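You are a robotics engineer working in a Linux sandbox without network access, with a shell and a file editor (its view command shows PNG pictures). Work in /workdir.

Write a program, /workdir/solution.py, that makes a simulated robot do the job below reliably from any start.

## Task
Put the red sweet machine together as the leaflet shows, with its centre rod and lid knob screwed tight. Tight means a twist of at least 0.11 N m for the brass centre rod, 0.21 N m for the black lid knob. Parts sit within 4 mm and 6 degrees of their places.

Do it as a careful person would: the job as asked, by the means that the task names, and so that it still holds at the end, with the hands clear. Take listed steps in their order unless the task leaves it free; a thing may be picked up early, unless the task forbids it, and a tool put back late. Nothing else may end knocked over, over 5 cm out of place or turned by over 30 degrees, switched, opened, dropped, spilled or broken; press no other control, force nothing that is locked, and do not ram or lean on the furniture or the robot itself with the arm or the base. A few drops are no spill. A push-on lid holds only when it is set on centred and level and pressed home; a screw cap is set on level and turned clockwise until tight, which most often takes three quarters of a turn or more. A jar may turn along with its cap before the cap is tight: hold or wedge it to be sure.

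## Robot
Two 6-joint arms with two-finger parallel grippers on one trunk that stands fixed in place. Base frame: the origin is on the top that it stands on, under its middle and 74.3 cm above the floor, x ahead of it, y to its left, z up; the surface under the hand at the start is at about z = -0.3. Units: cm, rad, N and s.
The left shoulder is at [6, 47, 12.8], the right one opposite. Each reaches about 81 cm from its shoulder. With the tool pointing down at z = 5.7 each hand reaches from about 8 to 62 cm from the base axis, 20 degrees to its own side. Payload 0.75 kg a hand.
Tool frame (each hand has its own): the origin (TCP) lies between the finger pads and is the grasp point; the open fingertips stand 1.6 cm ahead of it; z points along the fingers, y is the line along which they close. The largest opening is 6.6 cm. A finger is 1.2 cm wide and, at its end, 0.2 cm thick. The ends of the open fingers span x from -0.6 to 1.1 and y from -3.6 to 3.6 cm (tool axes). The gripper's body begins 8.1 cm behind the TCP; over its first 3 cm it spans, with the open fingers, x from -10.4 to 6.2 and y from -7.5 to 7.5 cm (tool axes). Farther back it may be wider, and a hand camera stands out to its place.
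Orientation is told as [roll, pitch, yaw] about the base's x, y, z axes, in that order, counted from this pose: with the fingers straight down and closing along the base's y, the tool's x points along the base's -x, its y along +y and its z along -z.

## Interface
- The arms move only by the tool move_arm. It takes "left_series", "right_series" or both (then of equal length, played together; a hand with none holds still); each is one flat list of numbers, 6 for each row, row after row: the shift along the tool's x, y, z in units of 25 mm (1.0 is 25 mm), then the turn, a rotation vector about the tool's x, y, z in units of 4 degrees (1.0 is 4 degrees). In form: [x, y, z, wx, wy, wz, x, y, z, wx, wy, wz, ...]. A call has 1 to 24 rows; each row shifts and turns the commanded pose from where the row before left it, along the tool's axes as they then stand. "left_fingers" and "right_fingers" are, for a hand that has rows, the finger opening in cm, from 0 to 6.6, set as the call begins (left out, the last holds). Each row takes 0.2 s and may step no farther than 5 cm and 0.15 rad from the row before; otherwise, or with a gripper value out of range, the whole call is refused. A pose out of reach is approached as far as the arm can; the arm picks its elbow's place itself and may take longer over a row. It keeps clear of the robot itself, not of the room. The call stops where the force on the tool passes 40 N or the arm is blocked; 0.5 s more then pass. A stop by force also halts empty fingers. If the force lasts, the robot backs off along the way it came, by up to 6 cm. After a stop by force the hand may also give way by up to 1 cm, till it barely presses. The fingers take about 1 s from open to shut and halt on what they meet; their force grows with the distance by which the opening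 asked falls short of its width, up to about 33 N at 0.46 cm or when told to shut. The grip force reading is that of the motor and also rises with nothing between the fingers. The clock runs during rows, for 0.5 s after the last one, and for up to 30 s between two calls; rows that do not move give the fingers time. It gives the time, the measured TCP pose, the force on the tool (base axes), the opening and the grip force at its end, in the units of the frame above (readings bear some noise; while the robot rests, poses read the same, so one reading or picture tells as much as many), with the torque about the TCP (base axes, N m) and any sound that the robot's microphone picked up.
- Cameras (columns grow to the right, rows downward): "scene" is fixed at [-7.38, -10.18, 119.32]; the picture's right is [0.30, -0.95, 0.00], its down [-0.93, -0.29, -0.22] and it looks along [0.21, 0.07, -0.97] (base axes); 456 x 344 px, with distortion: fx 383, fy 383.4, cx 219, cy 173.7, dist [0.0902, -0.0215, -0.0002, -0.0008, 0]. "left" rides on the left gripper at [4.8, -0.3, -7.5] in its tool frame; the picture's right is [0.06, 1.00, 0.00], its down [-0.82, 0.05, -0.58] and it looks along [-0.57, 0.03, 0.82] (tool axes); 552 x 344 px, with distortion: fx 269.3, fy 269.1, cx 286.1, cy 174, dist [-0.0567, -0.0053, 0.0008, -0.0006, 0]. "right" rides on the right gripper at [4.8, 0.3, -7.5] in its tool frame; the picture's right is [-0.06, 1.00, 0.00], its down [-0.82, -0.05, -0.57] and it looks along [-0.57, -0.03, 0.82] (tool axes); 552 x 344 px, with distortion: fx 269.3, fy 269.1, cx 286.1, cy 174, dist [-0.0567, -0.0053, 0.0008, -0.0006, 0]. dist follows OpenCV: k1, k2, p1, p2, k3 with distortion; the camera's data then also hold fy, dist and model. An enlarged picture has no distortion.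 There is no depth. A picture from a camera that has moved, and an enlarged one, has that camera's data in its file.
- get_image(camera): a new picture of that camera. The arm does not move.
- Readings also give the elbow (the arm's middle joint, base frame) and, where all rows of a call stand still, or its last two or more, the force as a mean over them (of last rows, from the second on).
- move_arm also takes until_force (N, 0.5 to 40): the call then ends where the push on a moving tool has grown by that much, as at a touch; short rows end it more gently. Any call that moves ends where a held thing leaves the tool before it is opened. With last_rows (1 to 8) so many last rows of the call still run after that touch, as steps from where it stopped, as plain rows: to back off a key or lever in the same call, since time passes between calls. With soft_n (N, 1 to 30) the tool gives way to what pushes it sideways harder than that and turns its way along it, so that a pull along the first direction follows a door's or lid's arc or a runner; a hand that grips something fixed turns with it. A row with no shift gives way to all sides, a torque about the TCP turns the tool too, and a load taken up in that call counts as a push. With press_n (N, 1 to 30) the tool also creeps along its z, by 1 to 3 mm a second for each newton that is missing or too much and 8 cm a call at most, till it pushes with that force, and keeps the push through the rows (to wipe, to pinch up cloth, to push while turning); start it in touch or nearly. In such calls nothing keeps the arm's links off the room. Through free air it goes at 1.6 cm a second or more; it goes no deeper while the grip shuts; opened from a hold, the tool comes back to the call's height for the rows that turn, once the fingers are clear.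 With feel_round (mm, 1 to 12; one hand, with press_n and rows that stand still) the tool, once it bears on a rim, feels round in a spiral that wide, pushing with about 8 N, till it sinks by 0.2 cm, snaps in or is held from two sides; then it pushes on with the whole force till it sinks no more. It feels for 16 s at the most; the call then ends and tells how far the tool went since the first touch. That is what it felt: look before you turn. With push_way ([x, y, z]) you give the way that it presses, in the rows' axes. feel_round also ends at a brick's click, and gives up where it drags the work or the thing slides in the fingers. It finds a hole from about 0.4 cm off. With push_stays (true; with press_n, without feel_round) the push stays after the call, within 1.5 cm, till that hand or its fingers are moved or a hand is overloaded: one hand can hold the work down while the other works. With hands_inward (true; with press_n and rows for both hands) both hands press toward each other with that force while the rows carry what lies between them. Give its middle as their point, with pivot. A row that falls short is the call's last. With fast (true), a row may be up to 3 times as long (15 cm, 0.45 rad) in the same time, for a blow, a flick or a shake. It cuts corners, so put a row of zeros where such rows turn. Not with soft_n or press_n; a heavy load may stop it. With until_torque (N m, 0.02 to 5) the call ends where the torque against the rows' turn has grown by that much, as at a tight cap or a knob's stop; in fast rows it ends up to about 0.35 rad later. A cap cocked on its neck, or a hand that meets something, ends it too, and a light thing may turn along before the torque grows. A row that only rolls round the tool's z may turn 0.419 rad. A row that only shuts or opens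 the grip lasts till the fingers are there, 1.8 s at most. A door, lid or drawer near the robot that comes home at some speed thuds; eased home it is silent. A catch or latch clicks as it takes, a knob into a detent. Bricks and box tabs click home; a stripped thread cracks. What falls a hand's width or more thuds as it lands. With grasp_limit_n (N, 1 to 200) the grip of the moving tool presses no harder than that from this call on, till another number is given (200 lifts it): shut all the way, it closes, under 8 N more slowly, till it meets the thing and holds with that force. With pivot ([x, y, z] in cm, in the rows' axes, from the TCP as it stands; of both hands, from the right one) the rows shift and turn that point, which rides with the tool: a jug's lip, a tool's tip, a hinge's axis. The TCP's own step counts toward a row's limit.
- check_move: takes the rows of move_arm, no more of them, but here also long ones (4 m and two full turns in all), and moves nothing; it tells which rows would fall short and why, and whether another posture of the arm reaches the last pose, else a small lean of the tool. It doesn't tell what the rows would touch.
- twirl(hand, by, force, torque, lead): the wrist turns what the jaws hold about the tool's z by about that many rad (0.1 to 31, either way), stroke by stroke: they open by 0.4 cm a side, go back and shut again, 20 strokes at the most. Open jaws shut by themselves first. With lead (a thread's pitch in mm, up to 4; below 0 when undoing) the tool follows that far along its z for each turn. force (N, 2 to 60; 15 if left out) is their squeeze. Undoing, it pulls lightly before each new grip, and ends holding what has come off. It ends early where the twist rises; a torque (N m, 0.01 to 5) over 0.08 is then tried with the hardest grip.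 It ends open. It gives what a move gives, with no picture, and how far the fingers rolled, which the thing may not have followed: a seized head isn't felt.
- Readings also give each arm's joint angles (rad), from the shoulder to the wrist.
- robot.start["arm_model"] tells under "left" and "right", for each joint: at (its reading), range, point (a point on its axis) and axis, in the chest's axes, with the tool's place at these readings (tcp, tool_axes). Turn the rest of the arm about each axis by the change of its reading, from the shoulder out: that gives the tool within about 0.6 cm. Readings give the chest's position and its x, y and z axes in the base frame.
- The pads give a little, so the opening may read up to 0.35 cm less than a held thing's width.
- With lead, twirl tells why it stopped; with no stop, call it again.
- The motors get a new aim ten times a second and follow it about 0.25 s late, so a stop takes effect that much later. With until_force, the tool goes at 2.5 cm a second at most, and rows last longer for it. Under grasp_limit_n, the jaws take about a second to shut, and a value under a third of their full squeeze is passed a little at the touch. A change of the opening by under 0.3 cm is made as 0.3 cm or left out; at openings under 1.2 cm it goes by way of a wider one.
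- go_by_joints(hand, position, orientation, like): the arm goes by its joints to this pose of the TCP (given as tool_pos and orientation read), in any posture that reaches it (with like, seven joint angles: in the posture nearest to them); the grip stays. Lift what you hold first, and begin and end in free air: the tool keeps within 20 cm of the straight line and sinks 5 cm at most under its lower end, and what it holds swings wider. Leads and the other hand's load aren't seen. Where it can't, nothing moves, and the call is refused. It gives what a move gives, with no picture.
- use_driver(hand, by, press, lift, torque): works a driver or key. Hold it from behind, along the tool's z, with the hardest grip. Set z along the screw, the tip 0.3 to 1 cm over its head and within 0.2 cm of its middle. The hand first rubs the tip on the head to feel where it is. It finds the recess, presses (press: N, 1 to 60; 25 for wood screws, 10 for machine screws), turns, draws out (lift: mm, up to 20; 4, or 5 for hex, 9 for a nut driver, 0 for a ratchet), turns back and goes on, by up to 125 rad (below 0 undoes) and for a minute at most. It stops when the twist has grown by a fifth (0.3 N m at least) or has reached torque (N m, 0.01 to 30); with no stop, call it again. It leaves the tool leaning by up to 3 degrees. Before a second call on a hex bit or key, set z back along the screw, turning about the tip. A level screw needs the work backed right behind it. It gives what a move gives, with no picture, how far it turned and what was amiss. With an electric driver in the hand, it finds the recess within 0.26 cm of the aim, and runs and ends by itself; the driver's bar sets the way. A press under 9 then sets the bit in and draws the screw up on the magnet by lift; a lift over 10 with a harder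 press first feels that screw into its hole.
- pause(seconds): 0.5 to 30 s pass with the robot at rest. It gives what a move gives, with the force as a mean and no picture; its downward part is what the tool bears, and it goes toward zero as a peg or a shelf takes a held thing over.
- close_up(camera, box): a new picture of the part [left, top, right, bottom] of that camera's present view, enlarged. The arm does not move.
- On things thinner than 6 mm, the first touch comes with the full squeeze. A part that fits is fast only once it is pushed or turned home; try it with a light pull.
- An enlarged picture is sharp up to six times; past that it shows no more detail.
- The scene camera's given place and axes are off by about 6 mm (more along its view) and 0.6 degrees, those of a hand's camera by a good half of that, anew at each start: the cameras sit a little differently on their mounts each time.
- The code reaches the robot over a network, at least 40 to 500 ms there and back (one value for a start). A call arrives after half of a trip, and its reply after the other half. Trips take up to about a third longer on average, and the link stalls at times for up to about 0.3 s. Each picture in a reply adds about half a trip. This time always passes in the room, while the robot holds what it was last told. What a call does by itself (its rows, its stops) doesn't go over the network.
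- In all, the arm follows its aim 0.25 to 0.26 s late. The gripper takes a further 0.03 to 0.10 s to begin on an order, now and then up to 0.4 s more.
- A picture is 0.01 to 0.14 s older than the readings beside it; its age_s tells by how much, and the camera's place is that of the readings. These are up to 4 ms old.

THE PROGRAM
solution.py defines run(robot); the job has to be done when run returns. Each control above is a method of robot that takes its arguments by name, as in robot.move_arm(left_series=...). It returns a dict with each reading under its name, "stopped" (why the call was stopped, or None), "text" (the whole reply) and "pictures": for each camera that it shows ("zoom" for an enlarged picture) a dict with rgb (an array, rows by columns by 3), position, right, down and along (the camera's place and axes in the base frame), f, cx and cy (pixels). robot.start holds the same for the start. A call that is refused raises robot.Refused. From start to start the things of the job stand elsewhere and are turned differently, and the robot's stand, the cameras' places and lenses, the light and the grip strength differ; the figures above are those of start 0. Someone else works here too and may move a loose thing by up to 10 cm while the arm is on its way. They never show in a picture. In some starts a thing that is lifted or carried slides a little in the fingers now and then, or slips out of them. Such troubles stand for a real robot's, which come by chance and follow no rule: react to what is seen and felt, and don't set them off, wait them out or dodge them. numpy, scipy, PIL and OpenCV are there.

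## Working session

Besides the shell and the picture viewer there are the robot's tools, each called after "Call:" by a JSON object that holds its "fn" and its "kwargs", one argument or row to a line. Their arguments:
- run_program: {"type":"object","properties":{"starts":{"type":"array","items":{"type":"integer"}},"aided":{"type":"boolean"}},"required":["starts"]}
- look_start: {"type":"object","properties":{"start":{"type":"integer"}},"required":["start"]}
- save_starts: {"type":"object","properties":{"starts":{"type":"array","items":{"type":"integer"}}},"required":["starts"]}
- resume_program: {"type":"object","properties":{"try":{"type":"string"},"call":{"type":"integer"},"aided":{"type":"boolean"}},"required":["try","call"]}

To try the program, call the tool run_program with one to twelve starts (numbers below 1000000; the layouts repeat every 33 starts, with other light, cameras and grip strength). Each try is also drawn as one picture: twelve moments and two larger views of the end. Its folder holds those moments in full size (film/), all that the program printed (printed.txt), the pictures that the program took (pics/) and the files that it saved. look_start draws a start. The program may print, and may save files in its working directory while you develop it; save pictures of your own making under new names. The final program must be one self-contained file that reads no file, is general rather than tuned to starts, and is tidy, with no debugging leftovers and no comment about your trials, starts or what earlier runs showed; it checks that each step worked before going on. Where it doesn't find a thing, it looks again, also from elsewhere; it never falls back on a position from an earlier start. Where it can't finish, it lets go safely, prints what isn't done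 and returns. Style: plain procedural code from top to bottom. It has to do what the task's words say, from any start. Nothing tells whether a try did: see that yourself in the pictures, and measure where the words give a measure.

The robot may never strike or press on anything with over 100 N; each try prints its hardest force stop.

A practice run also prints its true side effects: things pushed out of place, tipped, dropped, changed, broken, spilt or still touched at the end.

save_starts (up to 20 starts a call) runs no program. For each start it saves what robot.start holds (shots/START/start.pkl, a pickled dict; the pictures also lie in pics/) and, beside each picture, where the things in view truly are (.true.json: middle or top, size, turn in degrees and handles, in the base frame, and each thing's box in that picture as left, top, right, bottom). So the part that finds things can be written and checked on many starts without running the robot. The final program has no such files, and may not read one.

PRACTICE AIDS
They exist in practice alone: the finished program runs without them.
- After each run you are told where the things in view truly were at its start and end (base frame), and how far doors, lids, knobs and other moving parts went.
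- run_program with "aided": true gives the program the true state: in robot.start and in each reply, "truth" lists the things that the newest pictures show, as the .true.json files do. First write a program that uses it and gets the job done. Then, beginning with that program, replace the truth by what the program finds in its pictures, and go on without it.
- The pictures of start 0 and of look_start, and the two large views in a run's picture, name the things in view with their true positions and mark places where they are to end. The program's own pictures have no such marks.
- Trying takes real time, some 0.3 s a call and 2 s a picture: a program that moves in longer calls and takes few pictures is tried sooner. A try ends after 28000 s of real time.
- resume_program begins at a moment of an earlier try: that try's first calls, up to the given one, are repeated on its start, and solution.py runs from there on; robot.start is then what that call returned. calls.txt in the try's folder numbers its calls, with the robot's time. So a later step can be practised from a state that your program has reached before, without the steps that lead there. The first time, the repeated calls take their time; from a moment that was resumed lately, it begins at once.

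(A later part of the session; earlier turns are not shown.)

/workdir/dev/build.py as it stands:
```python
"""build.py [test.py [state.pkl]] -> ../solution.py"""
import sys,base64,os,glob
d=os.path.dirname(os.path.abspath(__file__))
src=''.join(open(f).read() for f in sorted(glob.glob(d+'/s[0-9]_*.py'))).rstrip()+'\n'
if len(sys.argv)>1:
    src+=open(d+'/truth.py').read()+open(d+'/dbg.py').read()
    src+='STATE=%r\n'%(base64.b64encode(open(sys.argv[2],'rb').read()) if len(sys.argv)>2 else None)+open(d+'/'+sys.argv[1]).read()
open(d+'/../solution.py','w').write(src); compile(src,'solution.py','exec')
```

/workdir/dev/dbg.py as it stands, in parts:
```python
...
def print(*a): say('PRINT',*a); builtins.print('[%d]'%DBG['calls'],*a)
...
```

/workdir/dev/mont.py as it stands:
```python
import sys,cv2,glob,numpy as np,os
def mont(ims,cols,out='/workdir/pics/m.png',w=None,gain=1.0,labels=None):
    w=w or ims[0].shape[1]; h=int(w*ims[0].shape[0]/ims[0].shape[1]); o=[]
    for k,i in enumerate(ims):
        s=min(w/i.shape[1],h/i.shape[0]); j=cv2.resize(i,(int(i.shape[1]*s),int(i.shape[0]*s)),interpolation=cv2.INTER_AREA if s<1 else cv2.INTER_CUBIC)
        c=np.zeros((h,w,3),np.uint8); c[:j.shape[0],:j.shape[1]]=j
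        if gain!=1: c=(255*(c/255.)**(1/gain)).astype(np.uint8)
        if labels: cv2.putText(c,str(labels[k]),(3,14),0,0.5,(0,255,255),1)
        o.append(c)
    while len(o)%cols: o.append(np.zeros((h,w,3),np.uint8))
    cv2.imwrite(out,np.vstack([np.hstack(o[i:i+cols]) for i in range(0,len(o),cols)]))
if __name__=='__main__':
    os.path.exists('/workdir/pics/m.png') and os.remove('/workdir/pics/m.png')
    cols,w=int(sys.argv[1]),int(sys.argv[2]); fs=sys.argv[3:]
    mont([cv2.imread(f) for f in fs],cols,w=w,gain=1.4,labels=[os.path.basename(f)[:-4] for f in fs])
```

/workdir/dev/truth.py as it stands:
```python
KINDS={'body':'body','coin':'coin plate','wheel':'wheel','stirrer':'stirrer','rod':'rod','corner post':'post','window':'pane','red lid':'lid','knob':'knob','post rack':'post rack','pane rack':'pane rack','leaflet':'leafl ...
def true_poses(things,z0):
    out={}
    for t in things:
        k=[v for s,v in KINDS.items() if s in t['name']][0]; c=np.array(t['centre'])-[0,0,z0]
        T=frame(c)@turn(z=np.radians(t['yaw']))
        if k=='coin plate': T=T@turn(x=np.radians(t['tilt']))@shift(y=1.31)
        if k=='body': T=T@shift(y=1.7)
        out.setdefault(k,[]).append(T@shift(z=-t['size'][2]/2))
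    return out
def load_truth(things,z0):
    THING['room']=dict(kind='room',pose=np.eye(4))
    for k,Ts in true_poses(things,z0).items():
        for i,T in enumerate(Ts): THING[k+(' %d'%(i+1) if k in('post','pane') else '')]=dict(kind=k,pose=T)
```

```bash
cd /workdir/dev; cat mock.py; cat aided.py
```

```text
"""mock.py starts... : control flow + planning on a perfect kinematic robot, no vision"""
import json,time,sys,glob,pickle,traceback
for f in sorted(glob.glob('s[0-9]_*.py'))+['truth.py']: exec(compile(open(f).read(),f,'exec'))
M={}
def take_readings(r,old=take_readings): return old(r) if 'time' in r else r
def anchor(robot,hand): ARM[hand]['anchored']=True
def give(q): return np.zeros(6),np.zeros(6)+1e-6
STIFFNESS=STIFFNESS*1e3
def play(robot,hand,commands,**o):
    a=ARM[hand]; M['calls']+=(len(commands)+23)//24; M['rows']+=len(commands)
    for c in commands:
        d,an=apart(chain(a['command'])[0],chain(c)[0]); a['command']=c
        if d>4.6 or an>.145: print('  BIG ROW',round(d,1),round(an,3),traceback.extract_stack()[-3].name)
    a['q']=commands[-1]
    if hand+'_fingers' in o: a['width']=o[hand+'_fingers'] or M['w']
    t=[t['turned'] for t in (THING['rod'],THING['knob']) if 'turned' in t]
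    return {'stopped':None,hand+'_wrist_force':[0,0,0],hand+'_wrist_torque':[0,0,.3*bool(t and t[-1]>25)]}
def photograph(robot,camera,points=None,margin=1): M['pics']+=1; return sight(camera)
def match(name,poses,shifts,views,pitch): return 1,pose_of(name)
def refine(name,T,views,spread,about=None,span=.4):
    n=sum(len(visible_edges(v,name,T)[0]) for v in views)
    if n<20 and traceback.extract_stack()[-2].name!='fit_machine': print('  FEW',name,n,traceback.extract_stack()[-2].name)
    return dict(pose=T,share=1,count=n,information=np.eye(6))
def pick(robot,hand,name,grasp,old=pick): M.update(w=grasp['width'],turn=0); return old(robot,hand,name,grasp)
def lower(robot,hand,aim,entry,floor,*a,old=lower,**k): return old(robot,hand,aim,entry,max(floor,0),*a,**k)
def find_lost_things(robot): pass
def get_bearings(robot):
    for h in HANDS: c=NOMINAL.copy(); c[14]=-z0; set_calibration(h,c)
    load_truth(th,z0); THING.setdefault('leaflet',dict(kind='leaflet',pose=upright(66,0,-np.pi/2)))
    for k in SEAT:
        for i in range(4 if k in('post','pane') else 1):
            n=k+(' %d'%(i+1))*(k in('post','pane'))
            if n not in THING: THING[n]=dict(kind=k,pose=None); THING[n]['pose']=frame(free_spots(n)[0][:3,3])
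    for h in HANDS: park(robot,h)
    survey(robot,TABLE,5)
for s in map(int,sys.argv[1:]):
    th=max((json.load(open('../shots/%d/pics/000_%s.true.json'%(s,c)))['things'] for c in ('scene','left','right')),key=len)
    z0=th[0]['foot_top_z'][0]; THING.clear(); t0=time.time(); M.update(calls=0,rows=0,pics=0)
    class R: start=pickle.load(open('../shots/%d/start.pkl'%s,'rb'))
    print('start',s); run(R); print('  ',M['calls'],'calls',M['rows'],'rows',M['pics'],'pics %.0fs'%(time.time()-t0),flush=True)
def from_truth(names):
    P={k:[pose_of('body')@inv(DBG['B'])@T for T in v] for k,v in true_poses(DBG['seen'].values(),0).items()}
    for n in names:
        k=kind_of(n); THING[n].update(pose=None)
        for T in P.get(k,[]):
            if all(t['pose'] is None or t['kind']!=k or apart(t['pose'],T)[0]>2.5 for t in THING.values()): THING[n].update(pose=T,lost=False); break
        else: say('no truth for',n)
def get_bearings(robot):
    th=robot.start['truth']; THING['body']=dict(kind='body',pose=true_poses(th,th[0]['foot_top_z'][0])['body'][0])
    THING['leaflet']=dict(kind='leaflet',pose=upright(57,0,-np.pi/2))
    B=THING['body']['pose']; STANDS.append(np.array([B[0,3],B[1,3],yaw_of(B)]))
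    for h in HANDS: park(robot,h)
    views=[photograph(robot,'scene')]+[photograph(robot,'scene',lattice(15,18,6,3)+(x,y,6),1) for x in(11,41) for y in(-40,-4,32)]+[photograph(robot,'scene',points_of('body'),3)]
    for h in HANDS: calibrate(robot,h); park(robot,h)
    say('calib',solve_calibration())
    views+=survey(robot,TABLE,5); dump('survey','all',views)
    for k in SHAPE:
        for i in range(4 if k in('post','pane') else k not in('body','room')): THING[k+(' %d'%(i+1))*(k in('post','pane'))]=dict(kind=k,pose=None)
    from_truth([n for n in THING if THING[n]['pose'] is None]); checkpoint('surveyed')
def find_lost_things(robot):
    for n in [n for n,t in THING.items() if t.get('lost')]:
        if n=='body': raise Exception('body lost')
        p=points_of(n).mean(0)*(1,1,0); THING[n]['pose']=None; DBG['seen']={}
        dump('survey',n,survey(robot,lattice(15,15,0,3)+p+(0,0,1),2)); from_truth([n])
        key=[s for s,v in KINDS.items() if v==kind_of(n)][0]; ts=[t for t in DBG['seen'].values() if key in t['name']]; say('LOST',n,p,ts)
        if THING[n]['pose'] is None or pose_of(n)[2,3]>2 or any(t['tilt']>50 for t in ts): raise Exception('cannot stub')
```

```bash
cd /workdir/dev; sed -i '/survey(robot,TABLE,5)/d' mock.py; sed -i 's/^def match(name,poses,shifts,views,pitch).*/def match(name,poses,shifts,views,pitch): return 1,pose_of(name)/' mock.py; timeout 500 python3 mock.py 7 && (OMP_NUM_THREADS=1 nohup nice -n 19 python3 mock.py $(seq 0 32) > mock.txt 2>&1 &) ; python3 build.py none.py; env | grep -i -E "thread|omp"
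```

```text
start 7
The rod held a twist of 0.25 N m.
Trying again: no clear way for the right arm
The knob held a twist of 0.25 N m.
The sweet machine is assembled.
   759 calls 5588 rows 179 pics 66s
```

Call:
{"fn": "run_program", "kwargs": {
  "starts": [45,47,48,39,41,51,55],
  "aided": true
}}

```text
start 45: the program ran to its end; ended at 2531 s after 1268 calls; force stops 0; side effects: none; picture: runs/034_start45/film.png
truly, at the start (base frame, cm): red sweet machine body middle [25.7, 13.4, 6.0], turned -97.0 degrees; grooved corner post middle [34.9, -11.4, 6.1], turned -98.0 degrees; grooved corner post middle [41.6, -12.4, 6.1], turned -98.0 degrees; grooved corner post middle [33.9, -18.3, 6.1], turned -98.0 degrees; grooved corner post middle [40.5, -19.3, 6.1], turned -98.0 degrees; yellow-edged window pane middle [26.1, 33.1, 5.2], turned -104.0 degrees; yellow-edged window pane middle [30.9, 31.8, 5.2], turned -104.0 degrees; yellow-edged window pane middle [36.1, 30.5, 5.2], turned -104.0 degrees; yellow-edged window pane middle [41.0, 29.2, 5.2], turned -104.0 degrees; coin plate middle [6.5, 10.4, 0.6], turned 149.0 degrees; white dispensing wheel middle [43.2, 13.8, 0.3], turned -8.0 degrees; blue stirrer middle [3.1, 26.4, -0.2], turned 110.0 degrees; square red lid middle [7.0, -27.7, 0.5], turned 174.0 degrees; brass centre rod middle [31.1, -3.2, 5.1], turned -60.0 degrees; black lid knob middle [35.3, -30.2, 0.0], turned -110.0 degrees; holed post rack middle [33.9, -14.8, 0.1], turned -98.0 degrees
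truly, at the end (base frame, cm): red sweet machine body middle [25.8, 13.5, 6.0], turned -97.0 degrees; grooved corner post middle [33.3, 17.8, 14.2], turned -97.0 degrees; grooved corner post middle [21.6, 8.8, 14.2], turned -97.0 degrees; grooved corner post middle [32.0, 7.5, 14.2], turned -97.0 degrees; grooved corner post middle [22.9, 19.1, 14.2], turned -7.0 degrees; yellow-edged window pane middle [28.1, 18.5, 15.1], turned 173.0 degrees; yellow-edged window pane middle [22.2, 14.0, 15.1], turned -97.0 degrees; yellow-edged window pane middle [26.8, 8.1, 15.1], turned 173.0 degrees; yellow-edged window pane middle [32.6, 12.7, 15.1], turned 83.0 degrees; coin plate middle [19.1, 14.3, 6.9], turned -97.0 degrees; white dispensing wheel middle [27.5, 13.2, 9.0], turned 145.0 degrees; blue stirrer middle [27.5, 13.2, 10.9], turned 0.0 degrees; square red lid middle [27.4, 13.2, 21.2], turned -7.0 degrees; brass centre rod middle [27.5, 13.3, 17.7], turned -155.0 degrees; black lid knob middle [27.5, 13.3, 23.5], turned -142.0 degrees; slotted pane rack middle [33.5, 31.1, 0.4], turned -104.0 degrees
[488] The rod held a twist of 0.16 N m.
[1257] The knob held a twist of 0.29 N m.
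[1264] The sweet machine is assembled.

start 47: the program ran to its end; ended at 2089 s after 1089 calls; force stops 0; side effects: vendor pane is still touched; picture: runs/034_start47/film.png
truly, at the start (base frame, cm): red sweet machine body middle [32.0, 4.9, 6.2], turned -88.0 degrees; grooved corner post middle [30.1, -9.7, 6.3], turned -91.0 degrees; grooved corner post middle [36.8, -9.8, 6.3], turned -91.0 degrees; grooved corner post middle [29.9, -16.7, 6.3], turned -91.0 degrees; grooved corner post middle [36.6, -16.8, 6.3], turned -91.0 degrees; yellow-edged window pane middle [18.9, 33.1, 5.4], turned -88.0 degrees; yellow-edged window pane middle [23.9, 33.3, 5.4], turned -88.0 degrees; yellow-edged window pane middle [29.3, 33.5, 5.4], turned -88.0 degrees; yellow-edged window pane middle [34.3, 33.7, 5.4], turned -88.0 degrees; coin plate middle [45.3, -25.1, 0.8], turned -169.0 degrees; white dispensing wheel middle [32.8, 20.1, 0.5], turned -98.0 degrees; blue stirrer middle [43.2, 21.3, 0.0], turned -155.0 degrees; square red lid middle [23.8, -35.6, 0.7], turned 76.0 degrees; brass centre rod middle [45.9, -2.5, 5.3], turned -107.0 degrees; black lid knob middle [8.3, 12.2, 0.2], turned 81.0 degrees; holed post rack middle [29.5, -13.2, 0.3], turned -91.0 degrees
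truly, at the end (base frame, cm): red sweet machine body middle [32.0, 4.8, 6.2], turned -88.0 degrees; grooved corner post middle [38.8, 10.2, 14.4], turned -178.0 degrees; grooved corner post middle [28.4, 10.0, 14.4], turned -89.0 degrees; grooved corner post middle [39.1, -0.2, 14.4], turned -88.0 degrees; grooved corner post middle [28.7, -0.5, 14.4], turned -178.0 degrees; yellow-edged window pane middle [23.2, 46.9, 34.9], turned -179.0 degrees; yellow-edged window pane middle [23.9, 33.3, 5.4], turned -88.0 degrees; yellow-edged window pane middle [29.3, 33.5, 5.4], turned -88.0 degrees; coin plate middle [25.3, 4.6, 7.0], turned -88.0 degrees; white dispensing wheel middle [33.8, 4.9, 9.2], turned 151.0 degrees; blue stirrer middle [33.7, 4.9, 11.1], turned -179.0 degrees; square red lid middle [23.8, -35.6, 0.7], turned 76.0 degrees; brass centre rod middle [33.7, 4.9, 17.8], turned -155.0 degrees; black lid knob middle [8.3, 12.2, 0.2], turned 81.0 degrees; slotted pane rack middle [26.6, 33.4, 0.6], turned -88.0 degrees
[269] Trying again: no clear way for the right arm
[285] Trying again: the wheel has slid in the fingers
[553] The rod held a twist of 0.16 N m.
[720] Trying again: the post 2 doesn't go into its seat
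[1036] Trying again: the pane 1 doesn't go into its seat
[1053] Trying again: the pane 1 has slid in the fingers
[1058] Trying again: no grasp brings a pane to its place
[1062] Trying again: no grasp brings a pane to its place
[1066] Trying again: no grasp brings a pane to its place
[1070] Trying again: no grasp brings a pane to its place
[1074] Trying again: no grasp brings a pane to its place
[1078] Trying again: no grasp brings a pane to its place
[1082] Trying again: no grasp brings a pane to its place
[1085] Trying again: no grasp brings a pane to its place
[1085] Stopped because no grasp brings a pane to its place. Not done: pane, lid, knob.

start 48: the program ran to its end; ended at 2403 s after 1266 calls; force stops 0; side effects: none; picture: runs/034_start48/film.png
truly, at the start (base frame, cm): red sweet machine body middle [28.7, 10.0, 6.2], turned -88.0 degrees; grooved corner post middle [32.1, -8.2, 6.4], turned -86.0 degrees; grooved corner post middle [38.8, -7.8, 6.4], turned -86.0 degrees; grooved corner post middle [32.6, -15.2, 6.4], turned -86.0 degrees; grooved corner post middle [39.3, -14.7, 6.4], turned -86.0 degrees; yellow-edged window pane middle [30.9, 35.7, 5.4], turned -82.0 degrees; yellow-edged window pane middle [35.8, 36.4, 5.4], turned -82.0 degrees; yellow-edged window pane middle [41.2, 37.2, 5.4], turned -82.0 degrees; yellow-edged window pane middle [46.1, 37.9, 5.4], turned -82.0 degrees; coin plate middle [10.3, -2.8, 0.8], turned -68.0 degrees; white dispensing wheel middle [19.5, 24.5, 0.6], turned -87.0 degrees; blue stirrer middle [10.1, 9.6, 0.1], turned -175.0 degrees; square red lid middle [32.2, -31.2, 0.8], turned -87.0 degrees; brass centre rod middle [45.2, 9.2, 5.4], turned -73.0 degrees; black lid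 knob middle [44.3, 1.8, 0.3], turned -137.0 degrees; holed post rack middle [31.9, -11.7, 0.4], turned -86.0 degrees
truly, at the end (base frame, cm): red sweet machine body middle [28.7, 10.0, 6.2], turned -88.0 degrees; grooved corner post middle [35.8, 5.1, 14.5], turned -87.0 degrees; grooved corner post middle [25.0, 15.1, 14.5], turned -88.0 degrees; grooved corner post middle [35.4, 15.5, 14.5], turned -88.0 degrees; grooved corner post middle [25.4, 4.7, 14.5], turned -88.0 degrees; yellow-edged window pane middle [30.6, 4.9, 15.3], turned -178.0 degrees; yellow-edged window pane middle [35.6, 10.3, 15.3], turned 92.0 degrees; yellow-edged window pane middle [25.1, 9.9, 15.3], turned -88.0 degrees; yellow-edged window pane middle [30.2, 15.3, 15.3], turned -178.0 degrees; coin plate middle [22.0, 9.7, 7.1], turned -88.0 degrees; white dispensing wheel middle [30.4, 10.1, 9.3], turned 153.0 degrees; square red lid middle [30.3, 10.0, 21.5], turned 2.0 degrees; brass centre rod middle [30.4, 10.1, 17.9], turned -92.0 degrees; black lid knob middle [30.4, 10.1, 23.8], turned 177.0 degrees; slotted pane rack middle [38.4, 36.8, 0.7], turned -82.0 degrees
[482] The rod held a twist of 0.19 N m.
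[965] Trying again: the pane 4 has slid in the fingers
[1256] The knob held a twist of 0.23 N m.
[1263] The sweet machine is assembled.

start 39: the program ran to its end; ended at 2602 s after 1452 calls; force stops 0; side effects: vendor pane is still touched; picture: runs/034_start39/film.png
truly, at the start (base frame, cm): red sweet machine body middle [28.8, 6.4, 6.7], turned -88.0 degrees; grooved corner post middle [22.4, -8.7, 6.8], turned -80.0 degrees; grooved corner post middle [29.0, -7.6, 6.8], turned -80.0 degrees; grooved corner post middle [23.6, -15.6, 6.8], turned -80.0 degrees; grooved corner post middle [30.2, -14.5, 6.8], turned -80.0 degrees; yellow-edged window pane middle [28.7, 31.7, 5.9], turned -62.0 degrees; yellow-edged window pane middle [33.2, 34.1, 5.9], turned -62.0 degrees; yellow-edged window pane middle [37.9, 36.6, 5.9], turned -62.0 degrees; yellow-edged window pane middle [42.4, 38.9, 5.9], turned -62.0 degrees; coin plate middle [44.2, 1.9, 1.3], turned 26.0 degrees; white dispensing wheel middle [10.0, 21.3, 1.0], turned 2.0 degrees; blue stirrer middle [34.3, 20.0, 0.5], turned -95.0 degrees; square red lid middle [40.2, -37.4, 1.2], turned 69.0 degrees; brass centre rod middle [41.9, -10.0, 5.8], turned -112.0 degrees; black lid knob middle [12.0, 8.2, 0.7], turned 125.0 degrees; holed post rack middle [22.5, -12.2, 0.8], turned -80.0 degrees
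truly, at the end (base frame, cm): red sweet machine body middle [28.8, 6.4, 6.7], turned -88.0 degrees; grooved corner post middle [35.6, 11.8, 14.9], turned -88.0 degrees; grooved corner post middle [35.8, 1.3, 14.9], turned -89.0 degrees; grooved corner post middle [25.5, 1.1, 14.9], turned -89.0 degrees; grooved corner post middle [25.2, 11.5, 14.9], turned -89.0 degrees; yellow-edged window pane middle [28.7, 31.7, 5.9], turned -62.0 degrees; yellow-edged window pane middle [20.7, 47.6, 33.0], turned 178.0 degrees; yellow-edged window pane middle [30.7, 1.2, 15.8], turned -179.0 degrees; yellow-edged window pane middle [42.4, 38.9, 5.9], turned -62.0 degrees; coin plate middle [22.1, 6.2, 7.5], turned -88.0 degrees; white dispensing wheel middle [30.5, 6.5, 9.7], turned -89.0 degrees; blue stirrer middle [30.5, 6.4, 11.6], turned 92.0 degrees; square red lid middle [40.2, -37.4, 1.2], turned 69.0 degrees; brass centre rod middle [30.5, 6.4, 18.3], turned 161.0 degrees; black lid knob middle [12.0, 8.2, 0.7], turned 125.0 degrees; slotted pane rack middle [35.6, 35.3, 1.1], turned -62.0 degrees
[266] Trying again: the wheel has slid in the fingers
[531] The rod held a twist of 0.19 N m.
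[991] Trying again: the pane 2 doesn't go into its seat
[1102] Trying again: the pane 2 doesn't go into its seat
[1116] Trying again: the pane 2 has slid in the fingers
[1309] Trying again: the pane 2 doesn't go into its seat
[1417] Trying again: the pane 2 doesn't go into its seat
[1433] Trying again: the pane 2 has slid in the fingers
[1437] Trying again: no grasp brings a pane to its place
[1441] Trying again: no grasp brings a pane to its place
[1445] Trying again: no grasp brings a pane to its place
[1449] Trying again: no grasp brings a pane to its place
[1449] Stopped because no grasp brings a pane to its place. Not done: pane, lid, knob.

start 41: the program ran to its end; ended at 2526 s after 1349 calls; force stops 0; side effects: none; picture: runs/034_start41/film.png
truly, at the start (base frame, cm): red sweet machine body middle [34.3, 7.3, 6.2], turned -93.0 degrees; grooved corner post middle [31.8, -12.6, 6.4], turned -95.0 degrees; grooved corner post middle [38.5, -13.2, 6.4], turned -95.0 degrees; grooved corner post middle [31.1, -19.5, 6.4], turned -95.0 degrees; grooved corner post middle [37.8, -20.2, 6.4], turned -95.0 degrees; yellow-edged window pane middle [36.5, 32.5, 5.4], turned -75.0 degrees; yellow-edged window pane middle [41.4, 33.7, 5.4], turned -75.0 degrees; yellow-edged window pane middle [46.6, 35.1, 5.4], turned -75.0 degrees; yellow-edged window pane middle [51.4, 36.4, 5.4], turned -75.0 degrees; coin plate middle [48.7, -9.0, 0.8], turned -62.0 degrees; white dispensing wheel middle [13.3, -2.4, 0.6], turned -87.0 degrees; blue stirrer middle [39.1, 20.5, 0.1], turned -94.0 degrees; square red lid middle [24.5, -37.1, 0.8], turned 161.0 degrees; brass centre rod middle [29.1, -4.9, 5.4], turned -93.0 degrees; black lid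 knob middle [47.5, -22.2, 0.3], turned 173.0 degrees; holed post rack middle [31.0, -16.0, 0.4], turned -95.0 degrees
truly, at the end (base frame, cm): red sweet machine body middle [34.3, 7.3, 6.2], turned -93.0 degrees; grooved corner post middle [41.5, 12.2, 14.5], turned -94.0 degrees; grooved corner post middle [31.1, 12.7, 14.5], turned -3.0 degrees; grooved corner post middle [30.6, 2.3, 14.5], turned -93.0 degrees; grooved corner post middle [41.0, 1.8, 14.5], turned -93.0 degrees; yellow-edged window pane middle [35.8, 2.0, 15.3], turned 178.0 degrees; yellow-edged window pane middle [36.3, 12.5, 15.3], turned 177.0 degrees; yellow-edged window pane middle [30.8, 7.5, 15.3], turned 87.0 degrees; yellow-edged window pane middle [41.2, 7.0, 15.3], turned 87.0 degrees; coin plate middle [27.7, 7.7, 7.1], turned -93.0 degrees; square red lid middle [36.0, 7.2, 21.5], turned 86.0 degrees; brass centre rod middle [36.0, 7.3, 17.9], turned -99.0 degrees; black lid knob middle [36.0, 7.3, 23.8], turned -128.0 degrees; slotted pane rack middle [44.0, 34.4, 0.7], turned -75.0 degrees
[316] Trying again: no clear way for the right arm
[329] Trying again: no clear way for the right arm
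[338] Trying again: no clear way for the right arm
[536] The rod held a twist of 0.16 N m.
[1339] The knob held a twist of 0.34 N m.
[1346] The sweet machine is assembled.

start 51: the program ran to its end; ended at 2524 s after 1299 calls; force stops 0; side effects: none; picture: runs/034_start51/film.png
truly, at the start (base frame, cm): red sweet machine body middle [20.4, 1.0, 6.5], turned 104.0 degrees; grooved corner post middle [26.6, -26.4, 6.7], turned -93.0 degrees; grooved corner post middle [33.3, -26.7, 6.7], turned -93.0 degrees; grooved corner post middle [26.2, -33.3, 6.7], turned -93.0 degrees; grooved corner post middle [32.9, -33.7, 6.7], turned -93.0 degrees; yellow-edged window pane middle [17.6, 21.0, 5.7], turned -80.0 degrees; yellow-edged window pane middle [22.5, 21.9, 5.7], turned -80.0 degrees; yellow-edged window pane middle [27.9, 22.9, 5.7], turned -80.0 degrees; yellow-edged window pane middle [32.8, 23.8, 5.7], turned -80.0 degrees; coin plate middle [42.1, -36.3, 1.1], turned 91.0 degrees; white dispensing wheel middle [52.8, 18.5, 0.9], turned 165.0 degrees; blue stirrer middle [38.3, -4.6, 0.4], turned 125.0 degrees; square red lid middle [29.9, -55.4, 1.1], turned 175.0 degrees; brass centre rod middle [34.4, -19.3, 5.6], turned -129.0 degrees; black lid knob middle [17.6, -13.2, 0.6], turned -109.0 degrees; holed post rack middle [25.9, -29.8, 0.7], turned -93.0 degrees
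truly, at the end (base frame, cm): red sweet machine body middle [20.4, 1.0, 6.5], turned 104.0 degrees; grooved corner post middle [12.5, 4.4, 14.8], turned -76.0 degrees; grooved corner post middle [25.1, -3.1, 14.8], turned -76.0 degrees; grooved corner post middle [15.0, -5.7, 14.8], turned -76.0 degrees; yellow-edged window pane middle [20.1, -4.4, 15.6], turned -166.0 degrees; yellow-edged window pane middle [13.7, -0.6, 15.6], turned 104.0 degrees; yellow-edged window pane middle [23.9, 1.9, 15.6], turned 104.0 degrees; white dispensing wheel middle [18.8, 0.7, 9.6], turned -19.0 degrees; blue stirrer middle [18.8, 0.7, 11.5], turned 104.0 degrees; square red lid middle [18.8, 0.6, 21.8], turned -166.0 degrees; black lid knob middle [18.8, 0.6, 24.1], turned -123.0 degrees; holed post rack middle [25.9, -29.8, 0.7], turned -93.0 degrees; slotted pane rack middle [25.2, 22.4, 1.0], turned -80.0 degrees
[495] The rod held a twist of 0.17 N m.
[872] Trying again: the pane 3 isn't where it was
[1288] The knob held a twist of 0.49 N m.
[1295] The sweet machine is assembled.

start 55: the program ran to its end; ended at 2513 s after 1251 calls; force stops 0; side effects: none; picture: runs/034_start55/film.png
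truly, at the start (base frame, cm): red sweet machine body middle [18.3, 0.1, 5.9], turned 37.0 degrees; grooved corner post middle [27.8, -18.5, 6.1], turned -88.0 degrees; grooved corner post middle [34.4, -18.2, 6.1], turned -88.0 degrees; grooved corner post middle [28.0, -25.5, 6.1], turned -88.0 degrees; grooved corner post middle [34.7, -25.2, 6.1], turned -88.0 degrees; yellow-edged window pane middle [27.9, 33.4, 5.1], turned -103.0 degrees; yellow-edged window pane middle [32.8, 32.3, 5.1], turned -103.0 degrees; yellow-edged window pane middle [38.0, 31.1, 5.1], turned -103.0 degrees; yellow-edged window pane middle [42.9, 30.0, 5.1], turned -103.0 degrees; coin plate middle [39.0, 7.4, 0.5], turned 172.0 degrees; white dispensing wheel middle [37.0, 13.4, 0.3], turned -96.0 degrees; blue stirrer middle [14.7, 25.0, -0.2], turned -91.0 degrees; square red lid middle [31.6, -39.2, 0.5], turned 85.0 degrees; brass centre rod middle [35.4, -12.1, 5.1], turned -104.0 degrees; black lid knob middle [41.1, -5.8, 0.0], turned 64.0 degrees; holed post rack middle [27.4, -22.0, 0.1], turned -88.0 degrees
truly, at the end (base frame, cm): red sweet machine body middle [18.3, 0.1, 5.9], turned 38.0 degrees; grooved corner post middle [16.3, -5.8, 14.2], turned -141.0 degrees; grooved corner post middle [24.5, 0.5, 14.2], turned -141.0 degrees; grooved corner post middle [9.9, 2.4, 14.2], turned -142.0 degrees; yellow-edged window pane middle [21.4, 4.7, 15.0], turned 127.0 degrees; yellow-edged window pane middle [20.4, -2.6, 15.0], turned -143.0 degrees; yellow-edged window pane middle [13.1, -1.7, 15.0], turned 128.0 degrees; yellow-edged window pane middle [14.1, 5.6, 15.0], turned -143.0 degrees; coin plate middle [22.3, -5.2, 6.8], turned 38.0 degrees; white dispensing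 wheel middle [17.2, 1.4, 9.0], turned -82.0 degrees; blue stirrer middle [17.2, 1.4, 10.9], turned -52.0 degrees; square red lid middle [17.2, 1.3, 21.2], turned 38.0 degrees; brass centre rod middle [17.2, 1.5, 17.6], turned 41.0 degrees; black lid knob middle [17.2, 1.5, 23.5], turned 84.0 degrees; slotted pane rack middle [35.9, 31.6, 0.4], turned -104.0 degrees
[489] The rod held a twist of 0.17 N m.
[1241] The knob held a twist of 0.31 N m.
[1248] The sweet machine is assembled.
```

```bash
cd /workdir/dev; cp -r s?_*.py old/; awk 'NR%5==0' mem.txt; grep -v -E "held a twist|is assembled" mock.txt | awk '/^start/{printf "\n%s:",$2; next}{printf " %s;",$0}' | sed 's/Trying again://g; s/  */ /g' | cut -c1-260
```

```text
05:17:20 1771 4.32 115 314 310 306 298 307 321 299
05:27:24 2752 1.67 121 171 170 175 170 171 170 172
05:37:26 2729 1.43 123 171 170 175 170 171 171 172
05:47:27 2768 0.78 171 170 175 171 178 173 172
05:57:28 2800 0.21 171 170 175 140 178 173 172
06:07:29 2788 0.15 171 170 175 170 178 173 172
06:17:30 2898 0.02 170 175 171 178 173 172
06:27:32 3508 0.00 173
06:37:32 3548 0.00 173

0: 767 calls 5805 rows 178 pics 71s;
1: 762 calls 5686 rows 179 pics 65s;
2: 764 calls 5744 rows 178 pics 67s;
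3: 740 calls 5355 rows 174 pics 63s;
4: 744 calls 5476 rows 175 pics 130s;
5: 764 calls 5685 rows 178 pics 131s;
6: 740 calls 5386 rows 176 pics 110s;
7: 746 calls 5440 rows 178 pics 83s;
8: 765 calls 5558 rows 177 pics 60s;
9: 771 calls 5698 rows 176 pics 66s;
10: 759 calls 5652 rows 179 pics 70s;
11: 752 calls 5499 rows 174 pics 62s;
12: 743 calls 5375 rows 179 pics 63s;
13: 733 calls 5230 rows 178 pics 62s;
14: 777 calls 5765 rows 177 pics 60s;
15: 727 calls 5156 rows 177 pics 52s;
16: 762 calls 5493 rows 179 pics 60s;
17: 767 calls 5513 rows 175 pics 59s;
18: 767 calls 5766 rows 177 pics 67s;
19: 756 calls 5483 rows 181 pics 58s;
20: 757 calls 5592 rows 173 pics 60s;
21: 743 calls 5511 rows 174 pics 62s;
22: 747 calls 5494 rows 176 pics 61s;
23: 753 calls 5485 rows 175 pics 57s;
24: no clear way for the right arm; 767 calls 5737 rows 179 pics 67s;
25: 748 calls 5448 rows 175 pics 60s;
26: 752 calls 5447 rows 177 pics 57s;
27: 788 calls 5774 rows 173 pics 61s;
28: no clear way for the left arm; 778 calls 5787 rows 180 pics 65s;
29: 763 calls 5535 rows 177 pics 61s;
30: 782 calls 5685 rows 175 pics 62s;
31: 745 calls 5417 rows 177 pics 61s;
32: 760 calls 5542 rows 180 pics 65s;
```

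```bash
cd /workdir/runs; awk -F'[][]' '$2>890' 034_start47/log.txt | cut -c1-420 | head -40
```

```text
[891] look pane 1 pa:0.95/73 pa:0.95/73 (-0.16 0.04 0.01|-0.1 0.7 -0.4) TRUE [-28.74 -13.8    6.05] yaw 0 tilt 2  err [ 0.08 -0.27 -0.06]
[895] look pane 1 pa:0.78/128 pa:0.99/88 (-0.11 0.01 -0.01|-0.6 1.2 -0.2) TRUE [-28.74 -13.8    6.05] yaw 0 tilt 2  err [ 0.19 -0.28 -0.07]
[899]   settled (0.13 0.03 -0.00|-0.0 -0.2 -0.3)
[900]   width 0.2
[914] hold pane 1 bo:0.84/96 bo:0.87/88 bo:0.00/0 pa:0.66/131 pa:0.60/118 (0.05 -0.02 0.01|-0.4 -0.5 -1.1) TRUE [ 4.97  0.23 28.15] yaw -90 tilt 1  err [0.07 0.   0.04]
[915]   settled (0.07 0.22 0.13|-0.7 -0.1 -0.0)
[939]   low (10 10 11.73|7)(-5 2 11.51|7)(-2 -2 11.35|5)(-4 0 10.98|4)(-1 -5 10.80|7)(0 -10 10.72|6)(-1 -8 10.30|5)(0 -7 10.17|6)(0 0 10.01|6)(0 4 9.29|2)(0 0 8.73|4)(-2 2 8.16|5)(-5 9 7.59|5)(-4 -3 7.05|4)(-10 5 6.37|4)(-16 8 5.81|3)(-16 10 5.30|0)(-13 14 4.74|0)(-16 10 4.24|3)(-14 7 3.69|3)(-16 10 3.12|2)(-12 14 2.50|2)(-1 12 2.33|5)(9 8 2.36|8)
[941]   settled (-0.34 0.16 0.16|-0.6 -0.2 -0.5)
[968]   low (28 27 11.53|4)(7 11 11.44|7)(7 10 11.44|-3)(-3 3 11.53|-8)(-3 3 11.54|-1)(0 -4 11.17|2)(2 -9 11.03|7)(5 -12 10.69|6)(4 -7 10.36|7)(7 -9 10.12|6)(6 -14 9.91|6)(4 0 9.40|6)(4 1 8.79|6)(5 0 8.18|5)(1 0 7.63|5)(1 3 7.06|4)(-5 3 6.50|3)(-5 3 5.79|4)(-4 5 5.26|4)(-3 0 4.95|3)(-2 7 4.11|3)(0 8 3.66|2)(3 8 3.09|2)(5 12 2.55|3)(10 8 2.17|4)(21 6 2.21|7)(22 0 2.23|11)
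[971]   settled (-0.28 0.29 0.23|-0.8 -0.1 -0.9)
[981]   low (8 12 11.86|6)(8 2 11.56|2)(1 5 11.07|7)(2 6 10.89|5)(5 0 10.88|8)(4 2 10.87|6)(11 1 10.87|9)(12 1 10.85|10)(10 -2 10.86|9)(3 6 10.83|11)
[985]   settled (-0.28 0.13 -0.18|-0.2 -0.2 -1.5)
[1009]   low (5 1 11.55|7)(1 -9 11.32|6)(-1 -2 11.13|6)(1 -7 10.75|6)(4 -5 10.56|7)(-1 0 10.31|6)(-3 3 10.15|7)(-1 2 10.06|6)(0 2 9.41|6)(-2 9 8.78|4)(-3 6 8.16|4)(-1 0 7.57|4)(-5 12 7.06|4)(-8 12 6.33|3)(-6 11 5.78|4)(-6 9 5.22|4)(-1 13 4.68|3)(-6 13 4.25|2)(-3 11 3.78|3)(2 12 3.23|3)(3 9 2.68|3)(7 12 2.18|4)(17 14 2.22|8)(21 6 2.25|11)
[1012]   settled (-0.21 0.29 0.29|-0.8 0.1 -1.0)
[1023]   low (12 13 11.85|7)(11 7 11.49|8)(1 -1 11.30|4)(0 -5 11.22|7)(-7 6 10.90|7)(-7 7 10.89|3)(-3 7 10.87|8)(0 4 10.87|9)(5 3 10.87|10)(10 8 10.85|9)(9 11 10.83|10)
[1026]   settled (-0.30 0.18 -0.18|-0.1 -0.3 -1.7)
[1035]   low (2 -2 11.97|6)(6 -3 11.03|7)(4 -3 10.87|8)(3 0 10.87|9)(5 -6 10.85|9)(6 -2 10.84|0)(7 -6 10.83|9)(7 -8 10.81|10)(9 -9 10.74|11)
[1036] PRINT Trying again: the pane 1 doesn't go into its seat
[1053] hold pane 1 bo:0.92/108 bo:0.83/92 bo:0.00/0 pa:0.58/135 pa:0.67/141 (0.16 -0.13 -0.80|1.1 0.1 1.6) TRUE [ 4.99  0.73 27.45] yaw -89 tilt 1  err [0.22 0.04 0.19]
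[1053] PRINT Trying again: the pane 1 has slid in the fingers
[1058] PRINT Trying again: no grasp brings a pane to its place
[1062] PRINT Trying again: no grasp brings a pane to its place
[1066] PRINT Trying again: no grasp brings a pane to its place
[1070] PRINT Trying again: no grasp brings a pane to its place
[1074] PRINT Trying again: no grasp brings a pane to its place
[1078] PRINT Trying again: no grasp brings a pane to its place
[1082] PRINT Trying again: no grasp brings a pane to its place
[1085] PRINT Trying again: no grasp brings a pane to its place
[1085] PRINT Stopped because no grasp brings a pane to its place. Not done: pane, lid, knob.
```

```bash
cd /workdir/runs; grep -H "PICK pane" 034_*/log.txt | cut -c10-; awk -F'[][]' '$2>840 && $2<1310' 034_start39/log.txt | grep -v settled | python3 -c "
import sys
for l in sys.stdin:
    l=l.rstrip(); print(l[:12]+'..'+l[-110:] if ' low ' in l else l[:200])"
```

```text
39/log.txt:[769] PICK pane 1 left tilt -35 [0.  0.  8.6]
39/log.txt:[842] PICK pane 2 left tilt 25 [0.  0.  8.6]
41/log.txt:[787] PICK pane 1 left tilt 35 [0.  0.  8.6]
41/log.txt:[859] PICK pane 2 left tilt 25 [0.  0.  8.6]
41/log.txt:[931] PICK pane 3 left tilt 8 [0.  0.  8.6]
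41/log.txt:[1006] PICK pane 4 left tilt 8 [0.  0.  8.6]
45/log.txt:[729] PICK pane 1 left tilt 8 [0.  0.  8.6]
45/log.txt:[799] PICK pane 2 left tilt 8 [0.  0.  8.6]
45/log.txt:[876] PICK pane 3 left tilt 0 [0.  0.  8.6]
45/log.txt:[948] PICK pane 4 left tilt 0 [0.  0.  8.6]
47/log.txt:[889] PICK pane 1 left tilt 45 [0. 0. 7.]
48/log.txt:[723] PICK pane 1 left tilt 25 [0.  0.  8.6]
48/log.txt:[789] PICK pane 2 left tilt 16 [0.  0.  8.6]
48/log.txt:[865] PICK pane 3 left tilt 0 [0.  0.  8.6]
48/log.txt:[939] PICK pane 4 left tilt 0 [0.  0.  8.6]
51/log.txt:[720] PICK pane 1 left tilt 16 [0.  0.  8.6]
51/log.txt:[790] PICK pane 2 left tilt 16 [0.  0.  8.6]
51/log.txt:[867] PICK pane 3 left tilt 0 [0.  0.  8.6]
51/log.txt:[904] PICK pane 3 left tilt 0 [0.  0.  8.6]
51/log.txt:[977] PICK pane 4 left tilt -35 [2. 0. 7.]
51/log.txt:[990] PICK pane 4 right tilt 25 [0.  0.  9.8]
55/log.txt:[722] PICK pane 1 left tilt 16 [0.  0.  8.6]
55/log.txt:[795] PICK pane 2 left tilt -35 [-2.   0.   8.6]
55/log.txt:[868] PICK pane 3 left tilt 8 [0.  0.  8.6]
55/log.txt:[943] PICK pane 4 left tilt 0 [0.  0.  8.6]
[842] inspect pane 1 bo:0.95/130 bo:1.00/85 pa:0.74/77 (0.00 -0.05 0.22|0.2 0.8 -0.2) TRUE [ 5.36 -0.09 15.95] yaw -91 tilt 0  err [-0.34  0.05  0.24]
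[842]   off goal (-0.02 0.05 0.24|-1.4 -0.2 -0.4)
[842] CHECKPOINT pane t=0 real=2612
[842] PICK pane 2 left tilt 25 [0.  0.  8.6]
[844] look pane 2 pa:0.96/81 pa:0.96/81 (-0.16 -0.12 0.03|-0.8 0.3 -0.1) TRUE [-27.53   3.66   6.05] yaw 26 tilt 2  err [-0.01 -0.15 -0.04]
[847] look pane 2 pa:0.95/153 pa:0.87/67 (0.03 0.12 0.06|0.7 -0.2 0.2) TRUE [-27.53   3.66   6.05] yaw 26 tilt 2  err [ 0.02 -0.27  0.01]
[855]   width 0.19
[867] hold pane 2 bo:0.88/106 bo:0.91/95 bo:1.00/33 pa:0.69/149 pa:0.65/138 (0.03 0.03 0.16|-0.3 0.7 0.7) TRUE [-0.06  5.11 27.85] yaw -180 tilt 2  err [-0.07  0.    0.87]
[900]   low .. 1.41|3)(-7 -17 0.87|0)(-8 -17 0.86|2)(-7 -13 0.87|7)(-10 -10 0.88|7)(-7 -5 0.89|8)(-4 -3 0.88|9)(3 -5 0.86|9)
[932]   low ..-7 -9 2.49|3)(-7 -14 1.97|4)(-1 -13 1.36|3)(-1 -10 1.03|3)(0 -2 0.84|7)(1 -4 0.86|7)(1 -1 0.85|7)(10 1 0.84|9)
[942]   low ..2]   low (-2 0 11.79|9)(-5 -2 11.72|7)(0 3 11.74|10)(-1 1 11.75|8)(-2 0 11.76|12)(0 0 11.77|11)(-3 -2 11.80|9)
[947]   low ..[947]   low (4 -13 11.71|2)(5 -6 11.74|8)(7 -8 11.77|10)
[980]   low ..3)(-2 -10 1.39|2)(-1 -7 0.86|4)(2 -4 0.84|4)(3 -4 0.82|4)(7 -2 0.81|7)(8 -4 0.81|6)(12 0 0.79|9)(18 0 0.79|10)
[990]   low ..[990]   low (-4 1 11.67|9)(0 5 11.69|9)(-1 4 11.70|10)(2 4 11.72|11)(2 5 11.73|11)(1 3 11.75|12)(2 0 11.75|13)
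[991] PRINT Trying again: the pane 2 doesn't go into its seat
[1006] hold pane 2 bo:0.76/92 bo:0.88/100 bo:1.00/24 pa:0.63/147 pa:0.68/156 (-0.08 -0.04 0.07|-0.1 2.0 -0.6) TRUE [-0.17  5.01 28.35] yaw -179 tilt 3  err [ 0.04 -0.02  0.9 ]
[1035]   low...01|3)(-16 -7 3.39|4)(-14 -7 2.81|3)(-11 -9 2.30|3)(-10 -11 1.74|2)(-5 -12 1.13|4)(-3 -8 0.94|6)(11 -3 0.92|9)
[1049]   low..1.47|14)(23 -19 11.45|14)(30 -25 11.38|16)(36 -30 11.33|16)(37 -35 11.31|18)(42 -36 11.29|17)(48 -41 11.25|17)
[1061]   low..(5 12 11.14|8)(-2 6 11.16|5)(2 9 11.17|10)(4 10 11.17|9)(0 0 11.16|9)(1 0 11.17|10)(1 0 11.19|9)(2 4 11.20|13)
[1077]   low..11.19|12)(15 -5 11.14|12)(12 -11 11.02|13)(22 -17 10.82|12)(25 -24 10.69|14)(37 -25 10.63|15)(34 -38 10.64|15)
[1089]   low..5 11.31|7)(2 0 10.78|6)(2 -1 10.72|7)(9 0 10.73|8)(12 -1 10.74|10)(11 0 10.77|7)(15 1 10.77|11)(16 2 10.78|12)
[1101]   low..6)(-2 6 11.12|5)(1 9 10.89|6)(2 4 10.81|8)(2 0 10.85|7)(9 2 10.84|9)(9 1 10.86|9)(13 3 10.86|11)(9 0 10.86|12)
[1102] PRINT Trying again: the pane 2 doesn't go into its seat
[1116] hold pane 2 bo:0.87/113 bo:0.81/90 bo:0.93/28 pa:0.23/49 pa:0.75/170 (-1.08 0.03 -0.54|0.0 19.7 0.7) TRUE [-1.37  5.05 27.85] yaw -179 tilt 23  err [-0.03 -0.    0.27]
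[1116] PRINT Trying again: the pane 2 has slid in the fingers
[1130] hold pane 2 bo:0.86/83 bo:0.75/85 bo:0.00/0 pa:0.77/155 pa:0.73/147 (0.10 -0.06 -0.16|-0.2 -0.3 -0.4) TRUE [-0.17  4.81 28.95] yaw -180 tilt 2  err [-0.02 -0.02  0.13]
[1163]   low..15 2.83|4)(27 -15 2.33|4)(18 -19 1.77|4)(13 -11 1.13|2)(15 -3 0.60|4)(27 0 0.62|9)(27 -1 0.62|8)(34 0 0.62|12)
[1196]   low..22 -7 2.67|2)(25 -7 2.05|5)(16 -1 1.51|3)(17 -1 0.84|4)(17 -1 0.59|3)(28 0 0.60|7)(37 2 0.64|10)(40 5 0.66|11)
[1227]   low..7 -4 3.37|4)(15 -6 2.70|4)(20 -7 2.08|4)(20 -8 1.48|5)(27 -8 0.95|4)(32 -6 0.59|7)(41 1 0.60|10)(43 0 0.63|12)
[1259]   low..)(19 3 2.95|5)(24 5 2.31|4)(15 12 1.75|4)(13 8 1.12|3)(24 8 0.63|4)(34 12 0.63|6)(41 15 0.61|7)(44 18 0.62|12)
[1293]   low..|4)(17 0 2.25|2)(18 7 1.82|4)(23 8 1.16|3)(26 3 0.57|4)(32 4 0.55|6)(46 7 0.55|8)(47 10 0.56|10)(49 9 0.61|10)
[1308]   low..11 11.12|4)(8 6 10.98|3)(11 6 10.93|5)(12 4 10.94|7)(15 5 10.95|8)(19 5 10.96|9)(22 5 10.98|10)(28 4 11.02|10)
[1309] PRINT Trying again: the pane 2 doesn't go into its seat
```

```bash
cd /workdir/dev; python3 mont.py 2 800 ../runs/034_start39/o0867*.jpg ../runs/034_start47/film/*_10*.png 2>&1 | tail -1; ls ../runs/034_start47/film; python3 mont.py 2 800 ../runs/034_start39/o0867*.jpg; grep -h "hold " ../runs/034_*/log.txt | awk '{print $3, $(NF-3),$(NF-2),$(NF-1),$NF}' | sed 's/.*\b\(coin\|wheel\|stirrer\|rod\|post\|pane\|lid\|knob\)\b.*\[/\1 /; s/\]//' | python3 -c "
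import sys,numpy as np,collections
d=collections.defaultdict(list)
for l in sys.stdin:
    p=l.split()
    try: 
        if len(p)==4: d[p[0]].append([float(x) for x in p[1:]])
    except: pass
np.set_printoptions(precision=2,suppress=True)
for k,v in d.items(): v=np.array(v); print(k,len(v),v.mean(0),v.std(0),np.abs(v).max(0))"
```

```text
AttributeError: 'NoneType' object has no attribute 'shape'
00_0s.png
01_44s.png
02_95s.png
03_159s.png
04_285s.png
05_479s.png
06_746s.png
07_921s.png
08_1135s.png
09_1398s.png
10_1726s.png
11_2089s.png
coin 7 [ 0.01 -0.05  0.04] [0.06 0.04 0.07] [0.13 0.1  0.14]
wheel 10 [-0.03 -0.01  0.06] [0.08 0.01 0.04] [0.18 0.03 0.15]
stirrer 10 [0.04 0.01 0.01] [0.05 0.04 0.06] [0.11 0.08 0.14]
rod 7 [ 0.   -0.03  0.06] [0.04 0.04 0.03] [0.06 0.09 0.11]
post 29 [ 0.02 -0.    0.02] [0.06 0.06 0.05] [0.12 0.12 0.14]
pane 30 [0.03 0.   0.11] [0.07 0.05 0.22] [0.22 0.11 0.9 ]
lid 5 [ 0.03 -0.02  0.07] [0.07 0.06 0.04] [0.14 0.1  0.14]
knob 5 [0.05 0.   0.02] [0.06 0.05 0.03] [0.14 0.1  0.08]
```

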